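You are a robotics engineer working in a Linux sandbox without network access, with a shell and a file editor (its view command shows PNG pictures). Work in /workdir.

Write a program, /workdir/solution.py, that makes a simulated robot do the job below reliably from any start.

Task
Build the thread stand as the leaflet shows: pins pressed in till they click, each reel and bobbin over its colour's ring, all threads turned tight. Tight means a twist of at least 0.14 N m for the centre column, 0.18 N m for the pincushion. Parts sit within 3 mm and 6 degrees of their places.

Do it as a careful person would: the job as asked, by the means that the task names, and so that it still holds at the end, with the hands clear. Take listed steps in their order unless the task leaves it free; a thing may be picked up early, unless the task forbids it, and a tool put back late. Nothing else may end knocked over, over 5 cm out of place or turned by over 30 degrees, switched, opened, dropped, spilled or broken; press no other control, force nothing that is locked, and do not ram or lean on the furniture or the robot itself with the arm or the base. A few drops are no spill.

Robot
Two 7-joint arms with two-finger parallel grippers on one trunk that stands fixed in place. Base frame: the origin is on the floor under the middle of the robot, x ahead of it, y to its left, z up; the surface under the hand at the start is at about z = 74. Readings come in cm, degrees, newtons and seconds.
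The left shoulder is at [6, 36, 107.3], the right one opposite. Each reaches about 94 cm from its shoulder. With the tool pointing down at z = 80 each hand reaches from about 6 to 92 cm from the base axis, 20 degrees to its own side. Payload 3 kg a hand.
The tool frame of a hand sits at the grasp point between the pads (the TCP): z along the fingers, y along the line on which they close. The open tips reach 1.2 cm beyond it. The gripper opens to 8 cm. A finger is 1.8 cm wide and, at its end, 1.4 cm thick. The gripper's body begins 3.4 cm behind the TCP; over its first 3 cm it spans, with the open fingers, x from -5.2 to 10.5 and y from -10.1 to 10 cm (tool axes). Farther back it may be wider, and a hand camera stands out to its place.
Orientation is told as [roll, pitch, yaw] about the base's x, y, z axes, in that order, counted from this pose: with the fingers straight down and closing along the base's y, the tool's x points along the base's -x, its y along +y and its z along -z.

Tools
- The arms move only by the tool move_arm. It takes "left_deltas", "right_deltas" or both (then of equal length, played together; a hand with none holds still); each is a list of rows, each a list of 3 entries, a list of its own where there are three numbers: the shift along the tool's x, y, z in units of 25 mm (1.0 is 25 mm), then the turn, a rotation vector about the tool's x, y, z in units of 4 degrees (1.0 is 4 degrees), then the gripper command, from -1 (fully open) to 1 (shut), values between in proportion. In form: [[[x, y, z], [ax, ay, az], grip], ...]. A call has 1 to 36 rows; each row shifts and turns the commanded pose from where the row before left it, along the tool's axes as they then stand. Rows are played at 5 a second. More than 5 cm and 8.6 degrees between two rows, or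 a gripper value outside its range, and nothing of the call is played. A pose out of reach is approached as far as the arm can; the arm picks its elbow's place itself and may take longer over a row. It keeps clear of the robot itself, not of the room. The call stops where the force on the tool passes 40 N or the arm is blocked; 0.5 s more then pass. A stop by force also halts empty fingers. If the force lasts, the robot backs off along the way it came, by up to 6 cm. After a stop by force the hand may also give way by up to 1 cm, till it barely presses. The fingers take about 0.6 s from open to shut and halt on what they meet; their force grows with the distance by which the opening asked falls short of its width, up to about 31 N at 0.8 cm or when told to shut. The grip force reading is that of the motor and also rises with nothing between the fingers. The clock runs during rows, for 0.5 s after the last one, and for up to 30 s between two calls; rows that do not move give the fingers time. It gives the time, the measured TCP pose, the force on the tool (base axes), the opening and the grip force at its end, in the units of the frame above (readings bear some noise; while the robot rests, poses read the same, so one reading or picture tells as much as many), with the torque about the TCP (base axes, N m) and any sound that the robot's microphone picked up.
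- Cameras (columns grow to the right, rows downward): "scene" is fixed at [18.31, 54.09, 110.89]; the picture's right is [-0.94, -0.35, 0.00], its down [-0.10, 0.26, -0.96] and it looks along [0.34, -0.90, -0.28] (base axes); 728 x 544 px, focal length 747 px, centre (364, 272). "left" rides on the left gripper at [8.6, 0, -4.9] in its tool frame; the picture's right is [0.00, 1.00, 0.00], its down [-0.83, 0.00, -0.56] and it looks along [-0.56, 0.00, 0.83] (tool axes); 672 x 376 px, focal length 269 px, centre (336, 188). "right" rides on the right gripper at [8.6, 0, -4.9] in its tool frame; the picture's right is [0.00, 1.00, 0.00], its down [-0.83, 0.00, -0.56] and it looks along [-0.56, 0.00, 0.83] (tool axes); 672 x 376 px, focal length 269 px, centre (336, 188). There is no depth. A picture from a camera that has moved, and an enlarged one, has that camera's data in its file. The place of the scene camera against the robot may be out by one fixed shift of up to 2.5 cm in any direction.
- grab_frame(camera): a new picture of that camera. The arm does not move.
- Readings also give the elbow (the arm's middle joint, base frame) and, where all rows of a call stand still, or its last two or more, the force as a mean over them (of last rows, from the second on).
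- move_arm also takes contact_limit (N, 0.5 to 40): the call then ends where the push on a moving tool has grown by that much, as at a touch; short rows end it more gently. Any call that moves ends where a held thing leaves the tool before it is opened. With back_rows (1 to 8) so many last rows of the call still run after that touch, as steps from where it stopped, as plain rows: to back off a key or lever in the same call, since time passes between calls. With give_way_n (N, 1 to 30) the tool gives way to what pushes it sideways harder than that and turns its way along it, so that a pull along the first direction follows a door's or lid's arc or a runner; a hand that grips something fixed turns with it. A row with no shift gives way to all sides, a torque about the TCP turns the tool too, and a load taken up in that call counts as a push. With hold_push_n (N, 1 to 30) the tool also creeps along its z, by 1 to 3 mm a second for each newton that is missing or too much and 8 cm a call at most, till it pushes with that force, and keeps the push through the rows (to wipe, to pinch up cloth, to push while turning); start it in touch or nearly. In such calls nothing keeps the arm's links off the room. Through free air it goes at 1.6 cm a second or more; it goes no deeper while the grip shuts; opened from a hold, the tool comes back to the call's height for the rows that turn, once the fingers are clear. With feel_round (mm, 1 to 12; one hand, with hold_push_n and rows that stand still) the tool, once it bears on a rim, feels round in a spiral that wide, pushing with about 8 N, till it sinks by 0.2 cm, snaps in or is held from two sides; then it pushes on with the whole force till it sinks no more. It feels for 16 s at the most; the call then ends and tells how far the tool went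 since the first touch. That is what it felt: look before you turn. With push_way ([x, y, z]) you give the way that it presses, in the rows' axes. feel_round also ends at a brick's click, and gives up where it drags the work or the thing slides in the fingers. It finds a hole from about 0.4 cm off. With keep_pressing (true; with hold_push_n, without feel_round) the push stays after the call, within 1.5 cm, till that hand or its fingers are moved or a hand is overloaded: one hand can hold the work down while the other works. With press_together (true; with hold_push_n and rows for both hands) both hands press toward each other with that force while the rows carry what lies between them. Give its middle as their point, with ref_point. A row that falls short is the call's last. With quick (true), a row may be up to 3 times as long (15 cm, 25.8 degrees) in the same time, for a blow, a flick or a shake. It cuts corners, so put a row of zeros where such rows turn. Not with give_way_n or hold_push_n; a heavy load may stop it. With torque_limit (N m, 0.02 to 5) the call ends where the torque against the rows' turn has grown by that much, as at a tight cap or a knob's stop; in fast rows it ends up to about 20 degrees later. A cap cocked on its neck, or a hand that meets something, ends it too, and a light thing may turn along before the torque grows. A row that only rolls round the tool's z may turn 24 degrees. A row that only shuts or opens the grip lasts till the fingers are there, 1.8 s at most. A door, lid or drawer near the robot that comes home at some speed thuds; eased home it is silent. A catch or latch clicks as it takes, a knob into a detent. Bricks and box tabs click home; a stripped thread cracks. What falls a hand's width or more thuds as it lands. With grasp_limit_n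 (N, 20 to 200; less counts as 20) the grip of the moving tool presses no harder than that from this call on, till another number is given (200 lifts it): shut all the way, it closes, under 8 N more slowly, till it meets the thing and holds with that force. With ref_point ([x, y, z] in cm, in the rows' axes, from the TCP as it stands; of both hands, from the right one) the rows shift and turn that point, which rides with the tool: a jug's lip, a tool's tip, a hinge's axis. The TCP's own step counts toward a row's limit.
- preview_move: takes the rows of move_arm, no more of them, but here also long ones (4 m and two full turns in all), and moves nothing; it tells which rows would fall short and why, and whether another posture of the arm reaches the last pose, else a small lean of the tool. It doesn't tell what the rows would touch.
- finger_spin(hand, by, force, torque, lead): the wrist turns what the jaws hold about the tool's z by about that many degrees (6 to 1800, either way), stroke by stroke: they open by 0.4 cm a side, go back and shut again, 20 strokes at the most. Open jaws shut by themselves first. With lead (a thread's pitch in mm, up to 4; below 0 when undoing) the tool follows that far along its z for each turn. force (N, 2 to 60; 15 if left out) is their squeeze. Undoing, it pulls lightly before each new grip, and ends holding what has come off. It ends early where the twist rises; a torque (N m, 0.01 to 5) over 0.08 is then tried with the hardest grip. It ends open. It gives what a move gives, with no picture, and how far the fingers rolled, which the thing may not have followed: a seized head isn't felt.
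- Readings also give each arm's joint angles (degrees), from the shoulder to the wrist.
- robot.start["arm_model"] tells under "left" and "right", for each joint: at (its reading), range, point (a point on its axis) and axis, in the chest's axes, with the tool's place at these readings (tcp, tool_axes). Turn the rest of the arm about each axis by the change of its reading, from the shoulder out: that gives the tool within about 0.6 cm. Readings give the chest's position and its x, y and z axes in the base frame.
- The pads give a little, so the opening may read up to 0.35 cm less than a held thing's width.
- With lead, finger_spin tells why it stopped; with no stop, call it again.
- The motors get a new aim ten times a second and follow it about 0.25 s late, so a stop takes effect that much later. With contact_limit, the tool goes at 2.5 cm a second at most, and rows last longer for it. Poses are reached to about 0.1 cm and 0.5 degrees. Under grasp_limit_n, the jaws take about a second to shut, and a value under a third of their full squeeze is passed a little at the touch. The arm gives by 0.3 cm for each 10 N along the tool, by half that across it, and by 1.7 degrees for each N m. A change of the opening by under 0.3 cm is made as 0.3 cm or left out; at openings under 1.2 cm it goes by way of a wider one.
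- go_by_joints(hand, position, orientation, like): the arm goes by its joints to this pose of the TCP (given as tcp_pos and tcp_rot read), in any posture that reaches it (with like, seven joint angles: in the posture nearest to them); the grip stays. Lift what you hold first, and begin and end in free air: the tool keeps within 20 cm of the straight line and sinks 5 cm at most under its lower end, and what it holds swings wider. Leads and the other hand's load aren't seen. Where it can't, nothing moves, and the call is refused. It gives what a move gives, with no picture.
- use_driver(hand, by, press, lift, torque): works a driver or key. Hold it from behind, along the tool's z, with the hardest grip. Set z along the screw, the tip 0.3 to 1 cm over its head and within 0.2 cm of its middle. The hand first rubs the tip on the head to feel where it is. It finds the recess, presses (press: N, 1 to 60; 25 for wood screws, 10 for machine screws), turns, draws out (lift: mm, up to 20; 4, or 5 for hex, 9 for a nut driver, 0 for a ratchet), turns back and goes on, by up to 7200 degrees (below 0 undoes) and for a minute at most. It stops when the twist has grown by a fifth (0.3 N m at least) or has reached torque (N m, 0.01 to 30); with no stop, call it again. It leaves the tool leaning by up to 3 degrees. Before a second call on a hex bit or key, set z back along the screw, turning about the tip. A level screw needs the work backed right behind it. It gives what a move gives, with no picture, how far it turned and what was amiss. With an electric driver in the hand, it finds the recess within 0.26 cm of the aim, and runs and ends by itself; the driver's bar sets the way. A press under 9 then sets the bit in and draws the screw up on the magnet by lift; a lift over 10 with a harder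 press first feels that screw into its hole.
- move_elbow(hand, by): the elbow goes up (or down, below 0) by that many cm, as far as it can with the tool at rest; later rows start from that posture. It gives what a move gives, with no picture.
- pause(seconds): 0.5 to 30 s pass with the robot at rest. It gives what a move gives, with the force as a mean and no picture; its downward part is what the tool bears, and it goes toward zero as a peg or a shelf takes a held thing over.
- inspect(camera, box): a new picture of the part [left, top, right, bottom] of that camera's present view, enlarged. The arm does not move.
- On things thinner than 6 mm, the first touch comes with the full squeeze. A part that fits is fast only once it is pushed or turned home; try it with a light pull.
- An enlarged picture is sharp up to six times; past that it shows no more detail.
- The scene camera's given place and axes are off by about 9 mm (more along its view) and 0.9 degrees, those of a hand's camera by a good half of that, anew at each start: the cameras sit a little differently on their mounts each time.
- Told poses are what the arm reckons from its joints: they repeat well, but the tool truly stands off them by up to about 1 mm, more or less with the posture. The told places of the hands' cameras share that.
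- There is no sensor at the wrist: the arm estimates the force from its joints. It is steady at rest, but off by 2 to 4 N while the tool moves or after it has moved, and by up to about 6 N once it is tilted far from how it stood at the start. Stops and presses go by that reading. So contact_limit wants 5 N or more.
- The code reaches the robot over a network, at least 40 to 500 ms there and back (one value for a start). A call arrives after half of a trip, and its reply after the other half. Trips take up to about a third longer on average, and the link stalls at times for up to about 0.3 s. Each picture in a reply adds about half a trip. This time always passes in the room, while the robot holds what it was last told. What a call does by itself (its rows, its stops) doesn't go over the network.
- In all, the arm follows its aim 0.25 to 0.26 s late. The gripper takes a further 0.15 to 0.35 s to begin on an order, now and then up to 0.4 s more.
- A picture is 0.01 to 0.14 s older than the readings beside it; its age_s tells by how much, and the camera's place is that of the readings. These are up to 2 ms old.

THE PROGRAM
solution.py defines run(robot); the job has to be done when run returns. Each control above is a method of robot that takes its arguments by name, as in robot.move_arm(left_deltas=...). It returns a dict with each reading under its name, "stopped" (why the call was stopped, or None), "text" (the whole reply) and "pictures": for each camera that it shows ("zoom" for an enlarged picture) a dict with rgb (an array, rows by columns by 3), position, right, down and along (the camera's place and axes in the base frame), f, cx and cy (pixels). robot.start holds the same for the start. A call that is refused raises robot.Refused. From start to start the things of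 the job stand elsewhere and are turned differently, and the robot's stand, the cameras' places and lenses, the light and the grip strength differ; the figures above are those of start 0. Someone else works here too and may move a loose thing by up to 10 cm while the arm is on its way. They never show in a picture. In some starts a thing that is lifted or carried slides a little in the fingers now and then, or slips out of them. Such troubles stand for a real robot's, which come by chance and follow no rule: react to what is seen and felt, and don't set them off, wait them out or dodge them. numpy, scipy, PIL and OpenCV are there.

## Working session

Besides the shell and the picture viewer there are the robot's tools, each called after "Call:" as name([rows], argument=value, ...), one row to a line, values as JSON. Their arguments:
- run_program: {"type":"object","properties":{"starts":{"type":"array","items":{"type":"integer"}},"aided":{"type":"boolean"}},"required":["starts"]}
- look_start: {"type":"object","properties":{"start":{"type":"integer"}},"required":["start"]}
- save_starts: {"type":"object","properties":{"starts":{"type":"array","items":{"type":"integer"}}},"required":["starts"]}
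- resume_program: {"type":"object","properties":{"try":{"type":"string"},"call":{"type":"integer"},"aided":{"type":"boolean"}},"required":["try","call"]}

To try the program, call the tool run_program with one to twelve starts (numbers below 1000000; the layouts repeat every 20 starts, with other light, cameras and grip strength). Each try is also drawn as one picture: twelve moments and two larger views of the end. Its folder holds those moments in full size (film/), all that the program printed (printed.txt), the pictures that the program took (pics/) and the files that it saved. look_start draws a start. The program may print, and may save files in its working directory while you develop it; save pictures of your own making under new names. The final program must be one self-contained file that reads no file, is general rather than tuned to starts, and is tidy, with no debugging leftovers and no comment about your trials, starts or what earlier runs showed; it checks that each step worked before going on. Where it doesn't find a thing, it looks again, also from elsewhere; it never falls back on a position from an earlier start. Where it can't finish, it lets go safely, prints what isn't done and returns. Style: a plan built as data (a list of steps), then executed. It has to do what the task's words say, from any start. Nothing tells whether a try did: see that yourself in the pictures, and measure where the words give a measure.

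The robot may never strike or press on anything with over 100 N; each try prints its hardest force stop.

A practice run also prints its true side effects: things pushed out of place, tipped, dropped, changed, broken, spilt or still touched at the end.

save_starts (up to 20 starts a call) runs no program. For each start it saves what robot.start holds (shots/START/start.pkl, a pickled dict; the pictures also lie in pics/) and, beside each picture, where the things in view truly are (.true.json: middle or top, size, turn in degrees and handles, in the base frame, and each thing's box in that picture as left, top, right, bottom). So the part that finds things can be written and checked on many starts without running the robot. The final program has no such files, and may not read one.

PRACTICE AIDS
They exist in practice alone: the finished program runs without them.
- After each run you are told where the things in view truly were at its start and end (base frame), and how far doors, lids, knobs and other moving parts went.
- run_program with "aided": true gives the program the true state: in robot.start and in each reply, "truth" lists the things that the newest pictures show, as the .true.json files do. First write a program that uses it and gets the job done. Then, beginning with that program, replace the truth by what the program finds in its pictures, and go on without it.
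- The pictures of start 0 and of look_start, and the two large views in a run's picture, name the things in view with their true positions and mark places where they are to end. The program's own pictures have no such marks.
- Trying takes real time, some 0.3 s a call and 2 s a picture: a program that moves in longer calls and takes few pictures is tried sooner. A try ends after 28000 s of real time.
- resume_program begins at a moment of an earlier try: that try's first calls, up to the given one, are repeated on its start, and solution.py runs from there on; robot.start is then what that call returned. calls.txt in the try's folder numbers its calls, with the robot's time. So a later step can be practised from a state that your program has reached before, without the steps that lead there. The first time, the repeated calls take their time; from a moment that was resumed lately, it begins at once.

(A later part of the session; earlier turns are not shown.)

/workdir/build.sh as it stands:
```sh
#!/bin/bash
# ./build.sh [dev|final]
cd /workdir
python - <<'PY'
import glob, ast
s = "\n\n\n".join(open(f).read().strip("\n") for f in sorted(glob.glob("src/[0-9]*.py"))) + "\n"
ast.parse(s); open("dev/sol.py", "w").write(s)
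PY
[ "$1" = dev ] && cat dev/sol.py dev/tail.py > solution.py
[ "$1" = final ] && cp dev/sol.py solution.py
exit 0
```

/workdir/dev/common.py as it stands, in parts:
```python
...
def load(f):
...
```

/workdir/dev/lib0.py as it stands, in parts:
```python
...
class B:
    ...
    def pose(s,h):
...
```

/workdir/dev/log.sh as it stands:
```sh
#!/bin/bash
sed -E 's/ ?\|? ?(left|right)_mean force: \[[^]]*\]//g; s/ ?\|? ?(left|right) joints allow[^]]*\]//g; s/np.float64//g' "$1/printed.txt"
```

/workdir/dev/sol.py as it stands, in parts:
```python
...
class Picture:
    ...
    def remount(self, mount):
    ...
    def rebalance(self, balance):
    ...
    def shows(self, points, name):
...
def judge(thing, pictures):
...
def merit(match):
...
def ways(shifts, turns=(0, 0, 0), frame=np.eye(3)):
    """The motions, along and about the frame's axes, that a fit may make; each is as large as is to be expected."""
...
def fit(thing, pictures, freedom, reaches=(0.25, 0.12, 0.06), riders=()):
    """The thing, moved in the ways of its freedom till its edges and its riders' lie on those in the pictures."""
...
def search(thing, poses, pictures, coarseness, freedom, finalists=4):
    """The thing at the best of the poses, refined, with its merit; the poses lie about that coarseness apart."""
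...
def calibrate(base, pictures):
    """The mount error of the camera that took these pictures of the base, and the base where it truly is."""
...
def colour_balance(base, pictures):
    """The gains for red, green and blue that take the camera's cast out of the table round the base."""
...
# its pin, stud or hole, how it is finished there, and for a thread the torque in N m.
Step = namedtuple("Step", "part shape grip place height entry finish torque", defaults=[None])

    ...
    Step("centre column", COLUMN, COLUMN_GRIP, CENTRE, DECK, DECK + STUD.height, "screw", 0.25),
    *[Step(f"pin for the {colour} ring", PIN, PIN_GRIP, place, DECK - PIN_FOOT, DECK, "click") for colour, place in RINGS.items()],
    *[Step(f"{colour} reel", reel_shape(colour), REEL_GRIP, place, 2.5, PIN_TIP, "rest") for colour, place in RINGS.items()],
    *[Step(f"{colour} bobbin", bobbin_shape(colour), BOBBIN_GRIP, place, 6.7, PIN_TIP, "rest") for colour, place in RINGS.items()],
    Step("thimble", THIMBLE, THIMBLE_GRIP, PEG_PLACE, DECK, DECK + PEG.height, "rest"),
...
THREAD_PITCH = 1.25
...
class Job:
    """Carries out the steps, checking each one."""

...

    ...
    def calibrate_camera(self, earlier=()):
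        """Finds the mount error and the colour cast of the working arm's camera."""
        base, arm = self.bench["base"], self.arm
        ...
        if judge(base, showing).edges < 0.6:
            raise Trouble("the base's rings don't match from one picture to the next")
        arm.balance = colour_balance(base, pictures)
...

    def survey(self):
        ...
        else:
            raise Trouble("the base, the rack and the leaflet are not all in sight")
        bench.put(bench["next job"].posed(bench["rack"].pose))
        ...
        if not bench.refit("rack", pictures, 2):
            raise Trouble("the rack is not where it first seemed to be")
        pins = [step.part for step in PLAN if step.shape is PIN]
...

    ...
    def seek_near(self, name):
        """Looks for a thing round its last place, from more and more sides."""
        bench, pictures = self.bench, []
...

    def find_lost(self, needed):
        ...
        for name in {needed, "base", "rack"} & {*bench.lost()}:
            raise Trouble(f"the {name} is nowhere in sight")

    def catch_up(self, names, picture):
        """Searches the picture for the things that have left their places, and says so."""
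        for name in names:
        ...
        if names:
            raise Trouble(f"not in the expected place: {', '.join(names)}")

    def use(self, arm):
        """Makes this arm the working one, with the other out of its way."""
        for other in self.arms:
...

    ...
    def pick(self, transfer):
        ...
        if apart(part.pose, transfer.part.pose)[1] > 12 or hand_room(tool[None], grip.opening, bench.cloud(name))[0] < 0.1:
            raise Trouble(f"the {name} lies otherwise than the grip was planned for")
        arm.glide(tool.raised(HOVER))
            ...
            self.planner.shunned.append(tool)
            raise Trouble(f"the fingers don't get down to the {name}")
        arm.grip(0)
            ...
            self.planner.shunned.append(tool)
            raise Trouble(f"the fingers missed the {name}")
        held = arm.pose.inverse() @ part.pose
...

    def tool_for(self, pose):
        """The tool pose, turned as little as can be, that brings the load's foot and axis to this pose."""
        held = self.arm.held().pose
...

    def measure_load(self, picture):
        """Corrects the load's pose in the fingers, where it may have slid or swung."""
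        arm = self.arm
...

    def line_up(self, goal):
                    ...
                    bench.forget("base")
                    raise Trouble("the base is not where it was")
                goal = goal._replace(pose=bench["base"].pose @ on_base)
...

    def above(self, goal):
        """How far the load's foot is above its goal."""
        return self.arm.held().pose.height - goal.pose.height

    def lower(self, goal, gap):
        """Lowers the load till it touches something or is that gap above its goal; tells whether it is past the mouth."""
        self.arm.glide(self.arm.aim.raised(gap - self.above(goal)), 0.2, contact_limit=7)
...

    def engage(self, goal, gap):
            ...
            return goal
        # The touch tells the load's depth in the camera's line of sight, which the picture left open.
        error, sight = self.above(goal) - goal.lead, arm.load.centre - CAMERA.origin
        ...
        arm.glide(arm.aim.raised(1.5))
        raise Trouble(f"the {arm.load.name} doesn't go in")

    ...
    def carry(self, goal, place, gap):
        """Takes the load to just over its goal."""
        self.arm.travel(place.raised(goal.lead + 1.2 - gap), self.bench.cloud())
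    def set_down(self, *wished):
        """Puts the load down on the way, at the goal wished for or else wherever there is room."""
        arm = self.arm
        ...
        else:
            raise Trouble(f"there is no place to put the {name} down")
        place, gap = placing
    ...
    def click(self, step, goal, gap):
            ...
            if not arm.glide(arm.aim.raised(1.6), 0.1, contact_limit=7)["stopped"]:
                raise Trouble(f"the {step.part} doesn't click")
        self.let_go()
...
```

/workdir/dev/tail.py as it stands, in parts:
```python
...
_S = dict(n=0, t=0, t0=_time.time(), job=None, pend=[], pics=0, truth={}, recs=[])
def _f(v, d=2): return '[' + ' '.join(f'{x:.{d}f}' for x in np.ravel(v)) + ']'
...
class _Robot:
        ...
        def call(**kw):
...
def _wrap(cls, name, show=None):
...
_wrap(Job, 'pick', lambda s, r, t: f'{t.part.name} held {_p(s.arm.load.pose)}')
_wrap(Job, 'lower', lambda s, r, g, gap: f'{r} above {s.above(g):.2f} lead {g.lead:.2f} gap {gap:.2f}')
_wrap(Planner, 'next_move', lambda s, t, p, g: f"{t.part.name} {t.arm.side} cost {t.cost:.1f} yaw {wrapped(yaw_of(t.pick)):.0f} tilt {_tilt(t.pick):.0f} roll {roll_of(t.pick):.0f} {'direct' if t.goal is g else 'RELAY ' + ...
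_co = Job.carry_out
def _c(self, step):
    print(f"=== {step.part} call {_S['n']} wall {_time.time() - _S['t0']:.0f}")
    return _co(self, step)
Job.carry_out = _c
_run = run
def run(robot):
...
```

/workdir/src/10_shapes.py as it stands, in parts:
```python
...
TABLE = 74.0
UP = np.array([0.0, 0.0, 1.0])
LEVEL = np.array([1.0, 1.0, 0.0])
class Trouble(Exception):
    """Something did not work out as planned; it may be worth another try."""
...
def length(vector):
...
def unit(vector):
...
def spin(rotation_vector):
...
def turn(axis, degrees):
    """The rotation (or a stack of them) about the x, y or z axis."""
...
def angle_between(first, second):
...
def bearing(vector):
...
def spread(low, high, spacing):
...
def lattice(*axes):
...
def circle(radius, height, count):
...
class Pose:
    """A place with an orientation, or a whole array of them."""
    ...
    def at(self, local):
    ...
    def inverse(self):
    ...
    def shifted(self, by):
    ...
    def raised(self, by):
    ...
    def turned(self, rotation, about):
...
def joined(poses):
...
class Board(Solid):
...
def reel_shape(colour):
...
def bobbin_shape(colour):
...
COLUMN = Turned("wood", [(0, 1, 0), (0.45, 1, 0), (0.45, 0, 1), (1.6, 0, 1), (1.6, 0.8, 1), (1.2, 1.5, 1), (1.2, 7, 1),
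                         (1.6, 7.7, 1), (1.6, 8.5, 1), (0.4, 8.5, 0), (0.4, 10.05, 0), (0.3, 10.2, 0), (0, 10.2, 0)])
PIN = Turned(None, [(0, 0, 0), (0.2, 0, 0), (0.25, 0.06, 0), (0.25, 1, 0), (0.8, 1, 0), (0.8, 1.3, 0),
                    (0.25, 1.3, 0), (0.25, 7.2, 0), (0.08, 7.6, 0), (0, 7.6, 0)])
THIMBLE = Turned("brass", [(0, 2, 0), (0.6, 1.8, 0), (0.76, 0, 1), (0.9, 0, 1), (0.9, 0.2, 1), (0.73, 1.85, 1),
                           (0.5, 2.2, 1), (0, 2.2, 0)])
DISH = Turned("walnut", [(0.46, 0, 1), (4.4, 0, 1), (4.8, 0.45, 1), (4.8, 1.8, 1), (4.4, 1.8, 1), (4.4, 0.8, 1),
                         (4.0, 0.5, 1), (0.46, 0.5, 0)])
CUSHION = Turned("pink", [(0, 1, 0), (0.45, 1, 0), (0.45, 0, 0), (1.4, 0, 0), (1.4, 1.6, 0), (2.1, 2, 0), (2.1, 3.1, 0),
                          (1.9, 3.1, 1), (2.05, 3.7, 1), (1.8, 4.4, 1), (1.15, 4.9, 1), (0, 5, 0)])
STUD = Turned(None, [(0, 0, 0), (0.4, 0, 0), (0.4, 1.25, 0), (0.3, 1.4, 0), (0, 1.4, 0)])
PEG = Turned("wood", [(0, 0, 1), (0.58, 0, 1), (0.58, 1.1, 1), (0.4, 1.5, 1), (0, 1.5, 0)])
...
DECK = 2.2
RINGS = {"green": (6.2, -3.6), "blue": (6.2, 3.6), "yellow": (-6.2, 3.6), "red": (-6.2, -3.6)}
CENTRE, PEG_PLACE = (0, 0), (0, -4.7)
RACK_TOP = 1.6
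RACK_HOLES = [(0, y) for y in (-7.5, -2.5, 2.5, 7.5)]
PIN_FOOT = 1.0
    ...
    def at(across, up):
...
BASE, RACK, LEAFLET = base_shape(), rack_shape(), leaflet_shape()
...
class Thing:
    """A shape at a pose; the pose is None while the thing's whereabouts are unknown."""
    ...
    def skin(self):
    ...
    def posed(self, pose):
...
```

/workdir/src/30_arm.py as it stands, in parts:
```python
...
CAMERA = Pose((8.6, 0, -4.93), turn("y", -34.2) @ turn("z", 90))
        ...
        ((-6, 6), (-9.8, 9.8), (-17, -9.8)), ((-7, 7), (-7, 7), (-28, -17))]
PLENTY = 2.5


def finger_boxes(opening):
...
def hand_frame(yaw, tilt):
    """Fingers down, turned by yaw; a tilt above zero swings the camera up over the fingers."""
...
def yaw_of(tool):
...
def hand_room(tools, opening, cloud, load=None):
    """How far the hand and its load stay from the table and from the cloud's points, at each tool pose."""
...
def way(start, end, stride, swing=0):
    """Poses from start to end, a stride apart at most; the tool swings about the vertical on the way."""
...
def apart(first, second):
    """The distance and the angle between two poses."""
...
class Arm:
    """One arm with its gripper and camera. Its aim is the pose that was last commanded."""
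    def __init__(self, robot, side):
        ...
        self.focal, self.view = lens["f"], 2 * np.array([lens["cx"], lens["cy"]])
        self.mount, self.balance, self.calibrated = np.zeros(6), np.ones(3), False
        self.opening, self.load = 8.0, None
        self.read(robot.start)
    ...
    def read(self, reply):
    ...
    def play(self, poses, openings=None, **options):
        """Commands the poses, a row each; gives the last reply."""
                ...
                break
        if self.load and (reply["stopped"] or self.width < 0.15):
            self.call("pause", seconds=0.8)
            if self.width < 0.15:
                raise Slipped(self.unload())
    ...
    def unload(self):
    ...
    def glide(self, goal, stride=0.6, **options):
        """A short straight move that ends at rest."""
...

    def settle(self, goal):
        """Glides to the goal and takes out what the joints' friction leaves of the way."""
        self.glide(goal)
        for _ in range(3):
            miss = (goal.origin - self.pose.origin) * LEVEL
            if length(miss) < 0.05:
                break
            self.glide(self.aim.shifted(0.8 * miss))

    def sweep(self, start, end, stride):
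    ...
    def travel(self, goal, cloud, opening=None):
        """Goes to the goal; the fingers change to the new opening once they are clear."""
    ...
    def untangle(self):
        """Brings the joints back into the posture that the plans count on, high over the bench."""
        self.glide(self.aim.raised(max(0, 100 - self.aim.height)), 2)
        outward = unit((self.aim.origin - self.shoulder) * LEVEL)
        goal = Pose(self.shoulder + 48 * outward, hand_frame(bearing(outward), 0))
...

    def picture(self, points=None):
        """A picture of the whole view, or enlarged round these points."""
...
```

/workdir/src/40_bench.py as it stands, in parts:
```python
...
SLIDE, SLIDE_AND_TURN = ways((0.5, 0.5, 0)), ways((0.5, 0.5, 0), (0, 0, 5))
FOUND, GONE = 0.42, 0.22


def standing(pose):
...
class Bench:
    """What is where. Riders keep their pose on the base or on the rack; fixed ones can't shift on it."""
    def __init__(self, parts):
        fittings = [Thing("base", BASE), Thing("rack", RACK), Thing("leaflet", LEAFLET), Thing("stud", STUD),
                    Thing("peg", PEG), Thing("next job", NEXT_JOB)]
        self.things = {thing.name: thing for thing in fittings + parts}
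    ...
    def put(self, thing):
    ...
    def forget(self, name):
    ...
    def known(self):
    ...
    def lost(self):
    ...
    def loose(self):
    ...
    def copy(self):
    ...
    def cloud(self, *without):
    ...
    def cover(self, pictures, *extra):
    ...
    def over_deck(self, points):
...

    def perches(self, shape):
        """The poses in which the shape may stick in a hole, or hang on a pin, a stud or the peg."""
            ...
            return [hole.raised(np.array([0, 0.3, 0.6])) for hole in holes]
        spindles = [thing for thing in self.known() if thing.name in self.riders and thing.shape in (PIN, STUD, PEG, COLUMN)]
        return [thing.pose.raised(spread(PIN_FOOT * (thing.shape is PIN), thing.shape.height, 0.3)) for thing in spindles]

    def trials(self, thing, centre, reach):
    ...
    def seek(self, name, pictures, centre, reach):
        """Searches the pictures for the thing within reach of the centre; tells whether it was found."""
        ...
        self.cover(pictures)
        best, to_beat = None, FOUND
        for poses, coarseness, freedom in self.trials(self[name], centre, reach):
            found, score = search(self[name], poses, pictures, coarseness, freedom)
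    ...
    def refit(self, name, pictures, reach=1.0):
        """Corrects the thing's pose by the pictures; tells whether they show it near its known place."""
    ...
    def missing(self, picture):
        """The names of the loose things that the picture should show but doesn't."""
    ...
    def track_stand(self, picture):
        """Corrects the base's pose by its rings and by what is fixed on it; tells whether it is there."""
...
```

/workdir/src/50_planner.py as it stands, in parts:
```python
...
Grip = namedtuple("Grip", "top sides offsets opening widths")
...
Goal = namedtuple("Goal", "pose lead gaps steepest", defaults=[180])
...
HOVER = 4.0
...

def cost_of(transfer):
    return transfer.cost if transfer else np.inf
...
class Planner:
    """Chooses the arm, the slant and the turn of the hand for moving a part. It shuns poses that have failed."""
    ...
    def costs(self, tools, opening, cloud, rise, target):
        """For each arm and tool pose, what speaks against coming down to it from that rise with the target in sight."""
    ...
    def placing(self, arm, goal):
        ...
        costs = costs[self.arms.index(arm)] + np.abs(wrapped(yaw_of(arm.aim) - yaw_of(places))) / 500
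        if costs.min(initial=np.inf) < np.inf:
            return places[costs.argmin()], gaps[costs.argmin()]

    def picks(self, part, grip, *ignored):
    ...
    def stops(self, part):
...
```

```bash
cd /workdir && grep -h -o "stopped in row.*" runs/015_start2[13]/printed.txt | sed -E 's/row [0-9]+//' | cut -c1-330 | sort | uniq -c | sort -rn | head -5; for r in 21 23; do dev/log.sh runs/015_start$r | grep -n -B8 -A10 "not in the expected" | cut -c1-170; done; dev/log.sh runs/015_start21 | grep -E "finger|===" | cut -c1-330
```

```text
     41 stopped in  (right hand): the force on the tool changed by as much as was asked; the commanded pose now lies on the row's line, as far along as the tool got
331-   track_stand True [66.03 -25.82 74.04] 30.5 [0.11 0.08] [0.18 0.21] [0.85 1.00] [0.00 0.00] [0.00 0.00] [0.20 0.32] [0.00 0.00] [0.00 0.00] 
332-seated? Match(edges=(0.914585678533105), colour=(1.0000000281153985), shown=(0.9157894736842105)) [ 0.02 -0.14 -0.01]
333-=== green bobbin call 204 wall 502
334-   next_move green bobbin right cost 2.1 yaw 30 tilt 0 roll 0 direct 
335-  205 t642 r move_a27  [50.11 -34.84 79.34] [-0.2 0.0 30.3] F[1 1 -0] w3.28 J[-5 18 6 147 -7 15 -24] 
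336-  206 picture pick/new
337-   refit green bobbin False [50.05 -34.69 74.00] ax[0.00 -0.00 1.00] [0.01 0.05 1.00] 
338-   seek green bobbin True [51.37 -42.54 74.00] ax[0.00 0.00 1.00] [0.89 1.00 1.00] 
339:green bobbin: not in the expected place: green bobbin
340-   next_move green bobbin right cost 2.1 yaw 140 tilt -0 roll 0 direct 
341-  207 t649 r move_a22  [51.42 -42.68 79.36] [0.1 0.1 140.0] F[0 -0 -1] w3.28 J[-38 22 25 143 -29 20 -128] 
342-  208 picture pick/new
343-   refit green bobbin True [51.39 -42.54 74.00] ax[0.00 -0.00 1.00] [0.85 1.00 1.00] 
344-  209 t651 r move_a3  [51.42 -42.68 79.36] [0.1 0.1 140.0] F[0 -0 -1] w3.28 J[-38 22 25 143 -29 20 -128] 
345-  210 t654 r move_a9 {'contact_limit': 10} [51.46 -42.74 75.34] [0.2 0.1 140.0] F[-0 -0 0] w3.28 J[-33 28 18 140 -35 15 -122] 
346-  211 t655 r move_a3  [51.46 -42.75 75.36] [0.1 0.1 140.0] F[-0 -0 1] w2.00 J[-33 28 18 140 -35 15 -122] 
347-   pick green bobbin held [-0.19 0.00 1.36] ax[0.00 0.00 -1.00] (6s)
348-  212 t661 r move_a22  [73.40 -26.03 85.37] [0.2 0.4 140.4] F[-0 -1 -1] w2.00 J[-16 42 28 95 -26 49 -117] 
349-  213 picture line_up/engage
302-   track_stand True [66.12 -28.97 74.01] 160.5 [0.35 0.25] [0.26 0.22] [0.00 0.00] [0.31 0.32] [0.19 0.19] [0.00 0.00] [0.00 0.00] [0.00 0.00] 
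303-seated? Match(edges=(0.8799167481655704), colour=(1.0000000283831643), shown=(0.9062499999999997)) [ 0.01 -0.04  0.03]
304-=== blue reel call 198 wall 428
305-   next_move blue reel right cost 2.5 yaw 40 tilt 0 roll 0 direct 
306-  199 t557 r move_a19  [48.22 -0.97 81.69] [-0.2 0.1 39.9] F[-0 -1 1] w4.33 J[31 25 8 127 -8 28 5] 
307-  200 picture pick/new
308-   refit blue reel False [48.25 -1.03 74.00] ax[0.00 -0.00 1.00] [-0.04 0.05 1.00] 
309-   seek blue reel True [45.17 -9.45 74.00] ax[0.00 0.00 1.00] [0.92 1.00 0.75] 
310:blue reel: not in the expected place: blue reel
311-   next_move blue reel right cost 2.6 yaw 150 tilt -0 roll 0 direct 
312-  201 t563 r move_a22  [45.19 -9.36 81.71] [0.3 0.0 150.0] F[-0 1 -0] w4.33 J[1 20 29 141 -24 24 -98] 
313-  202 picture pick/new
314-   refit blue reel True [45.17 -9.46 74.00] ax[0.00 -0.00 1.00] [0.89 0.92 1.00] 
315-  203 t565 r move_a3  [45.19 -9.36 81.71] [0.3 0.0 150.0] F[-0 1 0] w4.33 J[1 20 29 141 -24 24 -98] 
316-  204 t568 r move_a9 {'contact_limit': 10} [45.23 -9.39 77.74] [0.3 0.1 150.0] F[-0 -1 1] w4.33 J[6 26 23 139 -31 20 -93] 
317-  205 t570 r move_a3  [45.22 -9.39 77.74] [0.3 0.1 150.0] F[-0 -1 1] w3.12 J[6 26 23 139 -31 20 -93] 
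318-   pick blue reel held [-0.01 -0.00 3.74] ax[0.00 0.01 -1.00] (7s)
319-  206 t575 r move_a19  [59.12 -30.22 87.62] [0.5 0.2 150.3] F[-0 0 -1] w3.12 J[-22 18 28 130 -15 35 -133] 
320-  207 picture line_up/engage
=== centre column call 32 wall 126
   56 t240 r finger {'by': 720, 'force': 20, 'torque': 0.25, 'lead': 1.25} [66.07 -25.84 85.07] [0.6 0.6 0.0] F[0 -1 0] w4.81 J[7 28 3 114 -1 38 10] fingers rolled: 720.0 | strokes: 6
   57 t294 r finger {'by': 720, 'force': 20, 'torque': 0.25, 'lead': 1.25} [66.06 -25.85 84.91] [1.6 1.0 0.1] F[2 -1 -1] w4.82 J[6 29 3 114 0 38 8] fingers rolled: 720.0 | strokes: 6
   58 t308 r finger {'by': 720, 'force': 20, 'torque': 0.25, 'lead': 1.25} [66.08 -25.84 84.91] [0.9 1.5 -12.1] F[1 -1 -1] w4.81 J[9 29 0 113 2 39 20] fingers rolled: 2.0 | strokes: 2 | stopped: the twist at the wrist rose to the torque asked for
=== pin for the green ring call 61 wall 239
=== pin for the blue ring call 83 wall 273
=== pin for the yellow ring call 113 wall 315
=== pin for the red ring call 137 wall 353
=== green reel call 152 wall 385
=== blue reel call 165 wall 411
=== yellow reel call 177 wall 439
=== red reel call 191 wall 467
=== green bobbin call 204 wall 502
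=== blue bobbin call 221 wall 530
=== yellow bobbin call 234 wall 551
=== red bobbin call 248 wall 572
=== thimble call 260 wall 593
=== button dish call 272 wall 615
button dish: the fingers missed the button dish
=== pincushion call 293 wall 647
  340 t975 r finger {'by': 720, 'force': 20, 'torque': 0.3, 'lead': 1.25} [66.07 -25.85 88.71] [1.5 0.3 0.3] F[0 2 -0] w6.21 J[10 24 -0 114 2 42 7] fingers rolled: 720.0 | strokes: 6
  341 t1031 r finger {'by': 720, 'force': 20, 'torque': 0.3, 'lead': 1.25} [66.08 -25.87 88.52] [1.7 0.7 -0.3] F[-0 0 1] w6.21 J[9 25 -0 114 3 42 8] fingers rolled: 720.0 | strokes: 6
  342 t1045 r finger {'by': 720, 'force': 20, 'torque': 0.3, 'lead': 1.25} [66.06 -25.86 88.54] [1.4 1.0 -21.7] F[-0 -0 -1] w6.28 J[13 24 -4 114 5 42 28] fingers rolled: 12.0 | strokes: 2 | stopped: the twist at the wrist rose to the torque asked for
=== END calls 346 wall 882
```

```bash
cd /workdir && cp -r src old/src_$(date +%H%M) && python - <<'E'
import re
def sub(f, a, b):
    s = open(f).read(); assert s.count(a) == 1, (f, a, s.count(a)); open(f, 'w').write(s.replace(a, b))
A='src/30_arm.py'
sub(A,'PLENTY = 2.5\n','PLENTY = 2.5\nEMPTY = 0.06\n')
sub(A,'''        if self.load and (reply["stopped"] or self.width < 0.15):
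            self.call("pause", seconds=0.8)
            if self.width < 0.15:''','''        if self.load and (reply["stopped"] or self.width < EMPTY):
            self.call("pause", seconds=0.8)
            if self.width < EMPTY:''')
sub(A,'''    def settle(self, goal):
        """Glides to the goal and takes out what the joints' friction leaves of the way."""
        self.glide(goal)
        for _ in range(3):
            miss = (goal.origin - self.pose.origin) * LEVEL
            if length(miss) < 0.05:
                break
            self.glide(self.aim.shifted(0.8 * miss))
''','''    def rise(self, height):
        if self.aim.height < height:
            self.glide(self.aim.raised(height - self.aim.height), 2)

    def dip(self, goal):
        """Comes to the goal from a little above it, so that the joints' friction always acts alike."""
        above = goal.raised(0.5)
        self.play(joined([way(self.aim, above, 0.6), above, goal, goal, goal]))

    def settle(self, goal, point=(0, 0, 0)):
        """Takes out the level miss between a point of the tool and its place at the goal."""
        for _ in range(3):
            miss = (goal.at(point) - self.pose.at(point)) * LEVEL
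            if length(miss) < 0.045:
                break
            self.dip(self.aim.shifted(miss))
''')
sub(A,'''        self.glide(self.aim.raised(max(0, 100 - self.aim.height)), 2)
''','''        self.rise(100)
''')
sub(A,'''        self.mount, self.balance, self.calibrated = np.zeros(6), np.ones(3), False
''','''        self.mount, self.balance = np.zeros(6), np.ones(3)
''')
sub(A,'''    def picture(self, points=None):''','''    def screw(self, degrees, torque):
        """Turns what is between the fingers, following the thread; gives how far, and whether it met that torque."""
        rolled = 0
        for _ in range(int(np.ceil(abs(degrees) / 720))):
            reply = self.call("finger_spin", hand=self.side, by=float(np.copysign(720, degrees)), force=20, torque=torque,
                              lead=float(np.copysign(THREAD_PITCH, degrees)))
            rolled, self.opening = rolled + abs(reply["fingers rolled"]), self.width
            if reply["stopped"]:
                return rolled, "torque" in reply["stopped"]
        return rolled, False

    def picture(self, points=None):''')
sub(A,'EMPTY = 0.06\n','EMPTY = 0.06\nTHREAD_PITCH = 1.25  # mm\n')

B='src/40_bench.py'
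sub(B,'''        best, to_beat = None, FOUND
''','''        best, to_beat = None, 0.7 * FOUND if self[name].shape is LEAFLET else FOUND
''')
sub(B,'''    def perches(self, shape):''','''    def stack_top(self, spindle):
        """The height up to which parts are stacked on the spindle."""
        tops = [thing.pose.height + thing.shape.height for thing in self.known() if thing.name in self.riders
                and thing.shape not in SPINDLES and length((thing.pose.origin - spindle.pose.origin) * LEVEL) < 0.5]
        return max(tops, default=spindle.pose.height + PIN_FOOT * (spindle.shape is PIN))

    def perches(self, shape):''')
sub(B,'''        spindles = [thing for thing in self.known() if thing.name in self.riders and thing.shape in (PIN, STUD, PEG, COLUMN)]
        return [thing.pose.raised(spread(PIN_FOOT * (thing.shape is PIN), thing.shape.height, 0.3)) for thing in spindles]
''','''        spindles = [thing for thing in self.known() if thing.name in self.riders and thing.shape in SPINDLES]
        stacks = [(thing, self.stack_top(thing) - thing.pose.height) for thing in spindles]
        return [thing.pose.raised(spread(top, thing.shape.height, 0.3)) for thing, top in stacks if top < thing.shape.height]
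''')
sub(B,'FOUND, GONE = 0.42, 0.22\n','FOUND, GONE = 0.42, 0.22\nSPINDLES = (PIN, STUD, PEG, COLUMN)\n')

P='src/50_planner.py'
sub(P,'''def cost_of(transfer):''','''def too_slanted(load, goal):
    return angle_between(load.pose.axis, -UP) > goal.steepest + 3


def cost_of(transfer):''')
sub(P,'''        if costs.min(initial=np.inf) < np.inf:
            return places''','''        if costs.min(initial=np.inf) < np.inf and not too_slanted(arm.load, goal):
            return places''')
E
cat > src/60_job.py <<'E'
# ---------------------------------------------------------------- the job

# A part, how it is gripped, its seat on the base (place and height), the height at which it meets
# its pin, stud or hole, how it is finished there, and for a thread the torque in N m.
Step = namedtuple("Step", "part shape grip place height entry finish torque", defaults=[None])

COLUMN_GRIP = Grip(8.7, (5.8, 4.3, 2.8), (0,), 4.4, (1.9, 3.5))
PIN_GRIP = Grip(6.6, (4.5, 3.0, 6.0), (0,), 1.8, (EMPTY, 0.8))
REEL_GRIP = Grip(3.8, (3.2, 2.1), (0,), 4.4, (2.6, 3.5))
BOBBIN_GRIP = Grip(1.4, (1.2, 0.6), (0,), 3.3, (1.6, 2.4))
THIMBLE_GRIP = Grip(2.4, (1.9, 1.2), (0,), 2.9, (1.0, 2.0))
DISH_GRIP = Grip(2.05, (2.05,), (4.6, -4.6), 2.2, (EMPTY, 0.8))
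CUSHION_GRIP = Grip(3.2, (3.0,), (0,), 5.4, (2.4, 4.5))
PIN_TIP, COLUMN_TIP = DECK - PIN_FOOT + PIN.height, DECK + COLUMN.height

PLAN = [
    Step("centre column", COLUMN, COLUMN_GRIP, CENTRE, DECK, DECK + STUD.height, "screw", 0.25),
    *[Step(f"pin for the {colour} ring", PIN, PIN_GRIP, place, DECK - PIN_FOOT, DECK, "click") for colour, place in RINGS.items()],
    *[Step(f"{colour} reel", reel_shape(colour), REEL_GRIP, place, 2.5, PIN_TIP, "rest") for colour, place in RINGS.items()],
    *[Step(f"{colour} bobbin", bobbin_shape(colour), BOBBIN_GRIP, place, 6.7, PIN_TIP, "rest") for colour, place in RINGS.items()],
    Step("thimble", THIMBLE, THIMBLE_GRIP, PEG_PLACE, DECK, DECK + PEG.height, "rest"),
    Step("button dish", DISH, DISH_GRIP, CENTRE, 10.7, COLUMN_TIP, "rest"),
    Step("pincushion", CUSHION, CUSHION_GRIP, CENTRE, 11.2, COLUMN_TIP, "screw", 0.3),
]

# For each way of finishing: the gaps that the part may drop, and the most that the hand may slant.
FINISHES = {"rest": ((0.1, 0.5, 0.9), 65), "click": ((0,), 12), "screw": ((0,), 0)}
# Looks over the bench before anything is known, as TCP place, yaw and tilt.
FIRST_LOOKS = [((41, -36, 107), 0, 0), ((41, -4, 107), 0, 0), ((48, -22, 107), 0, 15), ((44, -48, 107), 25, -5),
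               ((46, -12, 107), -30, 0), ((46, -30, 112), -15, 5)]
# Closer looks, as a place on the table seen from the rack, distance and tilt.
CLOSER_LOOKS = [((-11, y), 27, 30) for y in (5, -18, -41)] + [((7, y), 30, 15) for y in (-41, -18, 5)]
# Steps aside, along and across the hand, with which a part that stops at the mouth feels for its way in.
HOPS = np.array(sorted(lattice(spread(-0.8, 0.8, 0.05), spread(-0.5, 0.5, 0.05), [0]), key=lambda hop: length(hop * [0.65, 1, 0])))
THREAD_TURN = 1440
ATTEMPTS = 10


class Job:
    """Carries out the steps, checking each one."""

    def __init__(self, robot):
        self.arms = [Arm(robot, "right"), Arm(robot, "left")]
        self.arm, self.site = self.arms[0], None
        self.bench = Bench([Thing(step.part, step.shape) for step in PLAN])
        self.grips = {step.part: step.grip for step in PLAN}
        self.planner = Planner(self.bench, self.arms, self.grips)

    def use(self, arm):
        """Makes this arm the working one, with the other out of its way."""
        for other in self.arms:
            if other is not arm and apart(other.pose, other.home)[0] > 5:
                other.travel(other.home, self.bench.cloud())
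        self.arm = arm

    # ------------------------------------------------------------ looking

    def look(self, points=None):
        picture = self.arm.picture(points)
        self.bench.cover([picture], *([self.arm.held()] if self.arm.load else []))
        return picture

    def look_at(self, target, distance, yaw, tilt, points=None):
        self.arm.travel(self.planner.viewpoint(self.arm, target, distance, yaw, tilt), self.bench.cloud())
        return self.look(points)

    def looks_round(self, target, views, points=None):
        """Pictures of the target from these distances, yaws and tilts; the yaw counts from the arm's own heading."""
        heading = bearing(target - self.arm.shoulder)
        for distance, yaw, tilt in views:
            yield self.look_at(target, distance, heading + yaw, tilt, points)

    def closer_looks(self, yaw=0):
        return [self.look_at(self.site.at((*place, 0)), distance, yaw, tilt) for place, distance, tilt in CLOSER_LOOKS]

    def balance_colours(self, pictures):
        self.arm.balance = colour_balance(self.bench["base"], pictures)
        for picture in pictures:
            picture.rebalance(self.arm.balance)

    def calibrate_camera(self, earlier=()):
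        """Finds the mount error and the colour cast of the working arm's camera."""
        base = self.bench["base"]
        pictures = [*earlier, *self.looks_round(base.centre, ((20, -75, -5), (27, 0, 15), (20, 75, -5)), base.skin)]
        self.bench.cover(pictures)
        showing = [picture for picture in pictures if picture.shows(base.skin, "base").mean() > 0.5]
        mount, base = calibrate(base, showing)
        if judge(base, showing).edges < 0.6:
            raise Trouble("the base's rings don't match from one picture to the next")
        self.arm.mount = mount
        self.bench.put(base)
        self.balance_colours(pictures)
        for picture in pictures:
            picture.remount(mount)
        return pictures

    def find_fittings(self):
        """Finds the base, the rack and the leaflet, from as many places as that takes; gives the pictures."""
        bench, pictures = self.bench, []
        for place, yaw, tilt in FIRST_LOOKS:
            self.arm.travel(Pose(place, hand_frame(yaw, tilt)), bench.cloud(), 0)
            pictures.append(self.look())
            if len(pictures) > 1 and bench.seek("base", pictures, np.array([58, -22]), 36):
                self.balance_colours(pictures)
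                if (bench.seek("rack", pictures, bench["base"].centre, 40)
                        and bench.seek("leaflet", pictures, bench["rack"].pose.at((25, -22, 0)), 22)):
                    return pictures
        raise Trouble("the base, the rack and the leaflet are not all in sight")

    def survey(self):
        """Finds everything on the bench, and calibrates the cameras on the way."""
        bench = self.bench
        for arm in self.arms:
            arm.rise(106)
        for step in PLAN:
            bench.forget(step.part)
        self.use(self.arms[0])
        pictures = self.find_fittings()
        self.site = bench["rack"].pose
        bench.put(bench["next job"].posed(self.site))
        pictures = self.calibrate_camera(pictures + self.closer_looks())
        bench.refit("leaflet", pictures, 2)
        if not bench.refit("rack", pictures, 2):
            raise Trouble("the rack is not where it first seemed to be")
        for step, hole in zip((step for step in PLAN if step.shape is PIN), RACK_HOLES):
            bench.mount(step.part, "rack", Pose((*hole, RACK_TOP - PIN_FOOT)))
        self.seek_everywhere(pictures)
        self.use(self.arms[1])
        self.calibrate_camera()
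        return True

    def seek_everywhere(self, pictures):
        for name in sorted(self.bench.lost(), key=lambda name: -self.bench[name].shape.size):
            self.bench.seek(name, pictures, self.site.at((0, -18, 0)), 44)

    def seek_near(self, name):
        """Looks for a thing round its last place, from more and more sides."""
        target, pictures = np.append(self.bench.last_seen[name][:2], TABLE), []
        self.arm.rise(TABLE + 24)
        for picture in self.looks_round(target, ((28, 0, 20), (28, 70, 5), (28, -70, 5))):
            pictures.append(picture)
            if len(pictures) > 1 and self.bench.seek(name, pictures, target, 15):
                return

    def find_lost(self, *needed):
        """Looks for all things whose places are not known; the needed ones and the base have to turn up."""
        bench = self.bench
        for name in bench.lost():
            if name in bench.last_seen:
                self.seek_near(name)
        for yaw in (35, -35):
            if bench.lost() and not self.arm.load:
                self.use(self.arms[0])
                self.seek_everywhere(self.closer_looks(yaw))
        for name in ("base", *needed):
            if bench[name].pose is None:
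                raise Trouble(f"the {name} is nowhere in sight")

    def catch_up(self, names, picture):
        """Searches the picture for the things that have left their places, and says so."""
        for name in names:
            self.bench.forget(name)
        for name in names:
            self.bench.seek(name, [picture], self.bench.last_seen[name], 12)
        if names:
            raise Trouble(f"not in the expected place: {', '.join(names)}")

    # ------------------------------------------------------------ handling

    def pick(self, transfer):
        self.use(transfer.arm)
        arm, bench, name, tool = self.arm, self.bench, transfer.part.name, transfer.pick
        grip = self.grips[name]
        arm.travel(tool.raised(HOVER), bench.cloud(), grip.opening)
        picture = self.look()
        carrier = bench.riders.pop(name, [None])[0]
        bench.put(transfer.part)
        if not bench.refit(name, [picture]):
            self.catch_up([carrier] * (carrier == "rack" and not bench.refit("rack", [picture])) + [name], picture)
        self.catch_up(bench.missing(picture), picture)
        part = bench[name]
        tool = part.pose @ transfer.part.pose.inverse() @ tool
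        if apart(part.pose, transfer.part.pose)[1] > 12 or hand_room(tool[None], grip.opening, bench.cloud(name))[0] < 0.1:
            raise Trouble(f"the {name} lies otherwise than the grip was planned for")
        arm.glide(tool.raised(HOVER))
        arm.glide(tool, contact_limit=10)
        if apart(arm.pose, tool)[0] > 0.4:
            self.planner.shunned.append(tool)
            raise Trouble(f"the fingers don't get down to the {name}")
        arm.settle(tool)
        arm.grip(0)
        if not grip.widths[0] < arm.width < grip.widths[1]:
            arm.grip(grip.opening)
            self.planner.shunned.append(tool)
            raise Trouble(f"the fingers missed the {name}")
        held = arm.pose.inverse() @ part.pose
        arm.load = part.posed(held.shifted((0, (tool.inverse() @ part.pose).origin[1] - held.origin[1], 0)))
        bench.forget(name)

    def tool_for(self, pose):
        """The tool pose, turned as little as can be, that brings the load's foot and axis to this pose."""
        held = self.arm.held().pose
        rotation = spin(unit(np.cross(held.axis, pose.axis)) * angle_between(held.axis, pose.axis))
        return self.arm.pose.turned(rotation, held.origin).shifted(pose.origin - held.origin)

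    def measure_load(self, picture):
        """Corrects the load's pose in the fingers, where it may have slid or swung."""
        arm = self.arm
        tool, held = arm.pose, arm.held()
        steady = fit(held, [picture], ways((0.2, 0.2, 0), frame=tool.frame), (0.3, 0.15, 0.08, 0.05))
        slips = lattice(spread(-0.9, 0.9, 0.3), spread(-0.3, 1.5, 0.3), spread(-20, 20, 4))
        poses = tool @ Pose(np.insert(slips[:, :2], 1, 0, 1), turn("y", slips[:, 2])) @ arm.load.pose
        slid, score = search(held, poses, [picture], 0.3, ways((0.3, 0.2, 0.3), (0.3, 4, 0.3), tool.frame), 2)
        steady_score = merit(judge(steady, [picture]))
        print("   load", (tool.inverse() @ steady.pose).origin, steady_score, (tool.inverse() @ slid.pose).origin, (tool.inverse() @ slid.pose).axis, score)
        if max(score, steady_score) > GONE:
            margin = 0.12 if length(steady.centre - held.centre) < 0.25 else 0
            arm.load = held.posed(tool.inverse() @ (slid if score > steady_score + margin else steady).pose)

    def line_up(self, goal):
        """Brings the load over its goal, seeing both in one picture; gives the goal as it is seen now."""
        arm, bench = self.arm, self.bench
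        on_base, mounted = bench["base"].pose.inverse() @ goal.pose, bench.over_deck(goal.pose.origin)
        planned = arm.load.pose
        for _ in range(4):
            picture = self.look(np.vstack([arm.held().skin, goal.pose.at(circle(3, goal.lead, 8))]))
            self.measure_load(picture)
            if apart(arm.load.pose, planned)[1] > 8 or too_slanted(arm.load, goal):
                raise Trouble(f"the {arm.load.name} has swung in the fingers")
            if mounted:
                if not bench.track_stand(picture):
                    bench.forget("base")
                    raise Trouble("the base is not where it was")
                goal = goal._replace(pose=bench["base"].pose @ on_base)
            tool = self.tool_for(goal.pose.raised(goal.lead + 1.2))
            if length((tool.origin - arm.pose.origin) * LEVEL) < 0.35 and apart(tool, arm.pose)[1] < 3:
                break
            arm.glide(tool)
        return goal

    def above(self, goal):
        """How far the load's foot is above its goal."""
        return self.arm.held().pose.height - goal.pose.height

    def lower(self, goal, gap):
        """Lowers the load till it touches something or is that gap above its goal; tells whether it is past the mouth."""
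        self.arm.glide(self.arm.aim.raised(gap - self.above(goal)), 0.2, contact_limit=7)
        return self.above(goal) < max(goal.lead - 0.35, gap + 0.25)

    def aim_load(self, goal, misses):
        """Brings the load's foot just over the spot nearest to the goal's mouth that is not among the misses."""
        arm, foot = self.arm, self.arm.load.pose.origin
        hops = HOPS @ turn("z", yaw_of(arm.aim)).T
        for miss in misses:
            hops = hops[length((goal.pose.origin + hops - miss.at(foot)) * LEVEL) > 0.14]
        tool = self.tool_for(goal.pose.shifted(hops[0]).raised(goal.lead + 0.4))
        arm.dip(tool)
        arm.settle(tool, foot)

    def engage(self, goal, gap):
        """Gets the load onto its pin or into its hole, by sight and then by feel; gives the goal as it was last seen."""
        arm, misses = self.arm, []
        for touches in (1, 6, 8):
            goal = self.line_up(goal)
            for _ in range(touches):
                self.aim_load(goal, misses)
                if self.lower(goal, gap):
                    return goal
                misses.append(arm.pose)
            # The touch tells the load's depth in the camera's line of sight, which the picture left open.
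            error, sight = self.above(goal) - goal.lead, arm.load.centre - CAMERA.origin
            if 0.15 < error < 1.6:
                arm.load = arm.load.posed(arm.load.pose.shifted(-error * sight / (arm.pose.frame @ sight)[2]))
            arm.glide(arm.aim.raised(1))
        raise Trouble(f"the {arm.load.name} doesn't go in")

    def let_go(self):
        part = self.arm.unload()
        self.bench.put(part)
        self.arm.grip(self.grips[part.name].opening)

    def carry(self, goal, place, gap):
        """Takes the load to just over its goal."""
        self.arm.travel(place.raised(goal.lead + 1.2 - gap), self.bench.cloud())

    def set_down(self, *wished):
        """Puts the load down on the way, at the goal wished for or else wherever there is room."""
        arm = self.arm
        name = arm.load.name
        for goal in chain(wished, *self.planner.stops(arm.held())):
            if placing := self.planner.placing(arm, goal):
                break
        else:
            raise Trouble(f"there is no place to put the {name} down")
        place, gap = placing
        self.carry(goal, place, gap)
        if standing(goal.pose):
            self.engage(goal, gap - 0.1)
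        else:
            arm.glide(place, 0.2, contact_limit=7)
        self.let_go()
        if standing(goal.pose):
            self.bench.put(self.bench[name].posed(goal.pose))

    # ------------------------------------------------------------ finishing

    def seat(self, step):
        return Goal(self.bench["base"].pose @ Pose((*step.place, step.height)), step.entry - step.height, *FINISHES[step.finish])

    def looks_seated(self, step, pictures):
        """Whether the pictures show the step's part on its seat."""
        part = self.bench[step.part].posed(self.seat(step).pose)
        seen = fit(part, pictures, ways((0.05, 0.05, 0.3)), (0.3, 0.15, 0.06))
        print("seated?", step.part, np.array(judge(seen, pictures)), seen.centre - part.centre)
        return merit(judge(seen, pictures)) > 0.3 and length(seen.centre - part.centre) < 0.3

    def rest(self, step, goal, gap):
        """Lets the part down on its seat, and looks whether it stays there."""
        arm, bench = self.arm, self.bench
        for _ in range(2):
            if self.above(goal) > gap + 0.25:
                self.lower(goal, gap)
        self.let_go()
        bench.put(bench[step.part].posed(goal.pose))
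        arm.glide(arm.aim.raised(3.5), 1)
        picture = self.look(np.vstack([bench[step.part].skin, goal.pose.at(circle(3, 0, 8))]))
        bench.track_stand(picture)
        if not self.looks_seated(step, [picture]):
            bench.forget(step.part)
            raise Trouble(f"the {step.part} is not seen on its seat")

    def click(self, step, goal, gap):
        """Presses the pin in till it is heard to click, or else holds against a light pull."""
        arm = self.arm
        if not any("snap" in arm.rest(8, hold_push_n=force)["text"] for force in (20, 25, 30)):
            if not arm.glide(arm.aim.raised(1.6), 0.1, contact_limit=7)["stopped"]:
                raise Trouble(f"the {step.part} doesn't click")
        self.let_go()

    def screw(self, step, goal, gap):
        """Turns the part till it is tight; a thread that binds early, or never, is undone again."""
        arm, bench = self.arm, self.bench
        bench.put(arm.unload())
        rolled, tight = arm.screw(2.5 * THREAD_TURN, step.torque)
        home = tight and rolled > 0.8 * THREAD_TURN
        if not home:
            arm.screw(-min(rolled, THREAD_TURN) - 180, 1.5 * step.torque)
        arm.grip(step.grip.opening)
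        if not home:
            raise Trouble(f"the {step.part} doesn't run home on its thread")

    # ------------------------------------------------------------ the steps

    def bring_out(self, step):
        """Moves the step's part, if need be, out of a place where the growing stand would wall it in."""
        if self.arm.load:
            self.set_down()
        self.find_lost()
        part, later = self.bench[step.part], Planner(self.bench.copy(), self.arms, self.grips)
        if part not in self.bench.loose():
            return True
        for earlier in PLAN[:PLAN.index(step)]:
            later.bench.mount(earlier.part, "base", Pose((*earlier.place, earlier.height)))
        cost_now, cost_later = (min((pick[0].min() for pick in planner.picks(part, step.grip)), default=np.inf)
                                for planner in (self.planner, later))
        if cost_later > max(cost_now + 1, 3):
            if transfer := self.planner.relay(part, step.grip, later.onward(step.grip, self.seat(step))):
                self.pick(transfer)
                self.set_down(transfer.goal)
        return True

    def fetch(self, step):
        """Picks the step's part up; tells whether that grip takes it to its seat, or else puts it down on the way."""
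        goal = self.seat(step)
        transfer = self.planner.next_move(self.bench[step.part], goal)
        self.pick(transfer)
        if transfer.goal is not goal:
            self.set_down(transfer.goal)
        return transfer.goal is goal

    def deliver(self, step):
        """Fits the load to the step's seat; tells whether it could, or else puts it down to grip it anew."""
        goal = self.seat(step)
        placing = self.arm.load.name == step.part and self.planner.placing(self.arm, goal)
        if not placing:
            self.set_down()
            return False
        place, gap = placing
        self.carry(goal, place, gap)
        getattr(self, step.finish)(step, self.engage(goal, gap), gap)
        return True

    def fit_part(self, step):
        """Moves the step's part to its seat, or one stop nearer to it; tells whether it is seated."""
        arm, bench = self.arm, self.bench
        self.find_lost(*[step.part] * (not arm.load))
        part = bench[step.part]
        there = step.finish == "rest" and part.pose is not None and length(part.pose.origin - self.seat(step).pose.origin) < 0.4
        if not (there or (arm.load or self.fetch(step)) and self.deliver(step)):
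            return False
        bench.mount(step.part, "base", Pose((*step.place, step.height)))
        if step.finish != "rest" or step.shape is DISH:
            bench.fixed.add(step.part)
        return True

    def review(self):
        """Looks round the finished stand; tells whether all the parts that merely rest there are still seated."""
        base = self.bench["base"]
        stand = np.vstack([self.bench[step.part].skin for step in PLAN])
        pictures = list(self.looks_round(base.centre + 5 * UP, ((26, -70, -10), (26, 0, -10), (26, 70, -10)), stand))
        for step in PLAN:
            if step.finish == "rest" and judge(self.bench[step.part], pictures).shown > 1 and not self.looks_seated(step, pictures):
                print(f"the {step.part} is no longer seen on its seat")
        return True

    def withdraw(self):
        """Puts down whatever is still held, and takes the hands clear."""
        if self.arm.load and not self.persist(lambda: self.set_down() or True, attempts=3) and self.arm.load:
            self.arm.glide(self.arm.aim.raised(TABLE - self.arm.held().skin[:, 2].min()), 0.3, contact_limit=7)
            self.let_go()
        self.arm.rise(TABLE + 30)
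        self.arm.travel(self.arm.home, self.bench.cloud())
        return True

    def persist(self, action, *arguments, attempts=ATTEMPTS):
        """Repeats the action till it tells that it has worked; tells whether it ever did."""
        for _ in range(attempts):
            try:
                if action(*arguments):
                    return True
            except Trouble as trouble:
                print(trouble)
                if isinstance(trouble, Slipped):
                    self.bench.last_seen[trouble.part.name] = trouble.part.centre
        return False


def run(robot):
    job, to_do = Job(robot), list(PLAN)
    if job.persist(job.survey, attempts=4):
        for step in PLAN:
            job.persist(job.bring_out, step, attempts=4)
        while to_do and job.persist(job.fit_part, to_do[0]):
            to_do.pop(0)
    if not to_do:
        job.persist(job.review, attempts=1)
    job.persist(job.withdraw, attempts=2)
    print("Not done: " + ", ".join(step.part for step in to_do) if to_do else "The thread stand is built.")
E
python - <<'E'
def sub(f, a, b):
    s = open(f).read(); assert s.count(a) == 1, (f, a, s.count(a)); open(f, 'w').write(s.replace(a, b))
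T='/workdir/dev/tail.py'
sub(T,'''_co = Job.carry_out
def _c(self, step):
    print(f"=== {step.part} call {_S['n']} wall {_time.time() - _S['t0']:.0f}")
    return _co(self, step)
Job.carry_out = _c
''','''_co = Job.fit_part
def _c(self, step):
    print(f"=== {step.part} call {_S['n']} wall {_time.time() - _S['t0']:.0f}")
    return _co(self, step)
Job.fit_part = _c
_ti = Trouble.__init__
Trouble.__init__ = lambda s, m: _ti(s, '!! ' + m)
''')
sub(T,'''_wrap(Job, 'lower', lambda s, r, g, gap: f'{r} above {s.above(g):.2f} lead {g.lead:.2f} gap {gap:.2f}')''',
'''_wrap(Job, 'lower', lambda s, r, g, gap: f'{r} above {s.above(g):.2f} lead {g.lead:.2f} gap {gap:.2f} foot {_f((turn("z", -yaw_of(s.arm.pose)) @ (s.arm.held().pose.origin - g.pose.origin))[:2])} load {_f(s.arm.load.pose.origin)}')''')
E
./build.sh dev; python -c "import solution"
```

```text
(no output)
```

```bash
cd /workdir && python - <<'E'
def sub(f, a, b):
    s = open(f).read(); assert s.count(a) == 1, (f, a, s.count(a)); open(f, 'w').write(s.replace(a, b))
J='src/60_job.py'
s=open(J).read()
a=s.index('    def rest(self, step, goal, gap):'); b=s.index('    def screw(self, step, goal, gap):')
s=s[:a]+'''    def leave(self, step, goal):
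        """Lets go of the part, and looks whether it stays on its seat."""
        arm, bench = self.arm, self.bench
        self.let_go()
        bench.put(bench[step.part].posed(goal.pose))
        arm.glide(arm.aim.raised(3.5), 1)
        picture = self.look(np.vstack([bench[step.part].skin, goal.pose.at(circle(3, 0, 8))]))
        bench.track_stand(picture)
        if not self.looks_seated(step, [picture]):
            bench.forget(step.part)
            raise Trouble(f"the {step.part} is not seen on its seat")

    def rest(self, step, goal, gap):
        for _ in range(2):
            if self.above(goal) > gap + 0.25:
                self.lower(goal, gap)
        self.leave(step, goal)

    def click(self, step, goal, gap):
        """Presses the pin in till it is heard to click, or else is both felt and seen to be home."""
        if any("snap" in self.arm.rest(8, hold_push_n=force)["text"] for force in (20, 25, 30)):
            self.let_go()
        elif self.above(goal) < 0.2:
            self.leave(step, goal)
        else:
            raise Trouble(f"the {step.part} doesn't click")

'''+s[b:]
open(J,'w').write(s)
sub(J,'''step.finish == "rest" and part.pose is not None and length(part.pose.origin - self.seat(step).pose.origin) < 0.4''','''step.finish != "screw" and part.pose is not None and length(part.pose.origin - self.seat(step).pose.origin) < 0.3''')
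E
./build.sh dev; python -c "import solution"
```

```text
(no output)
```

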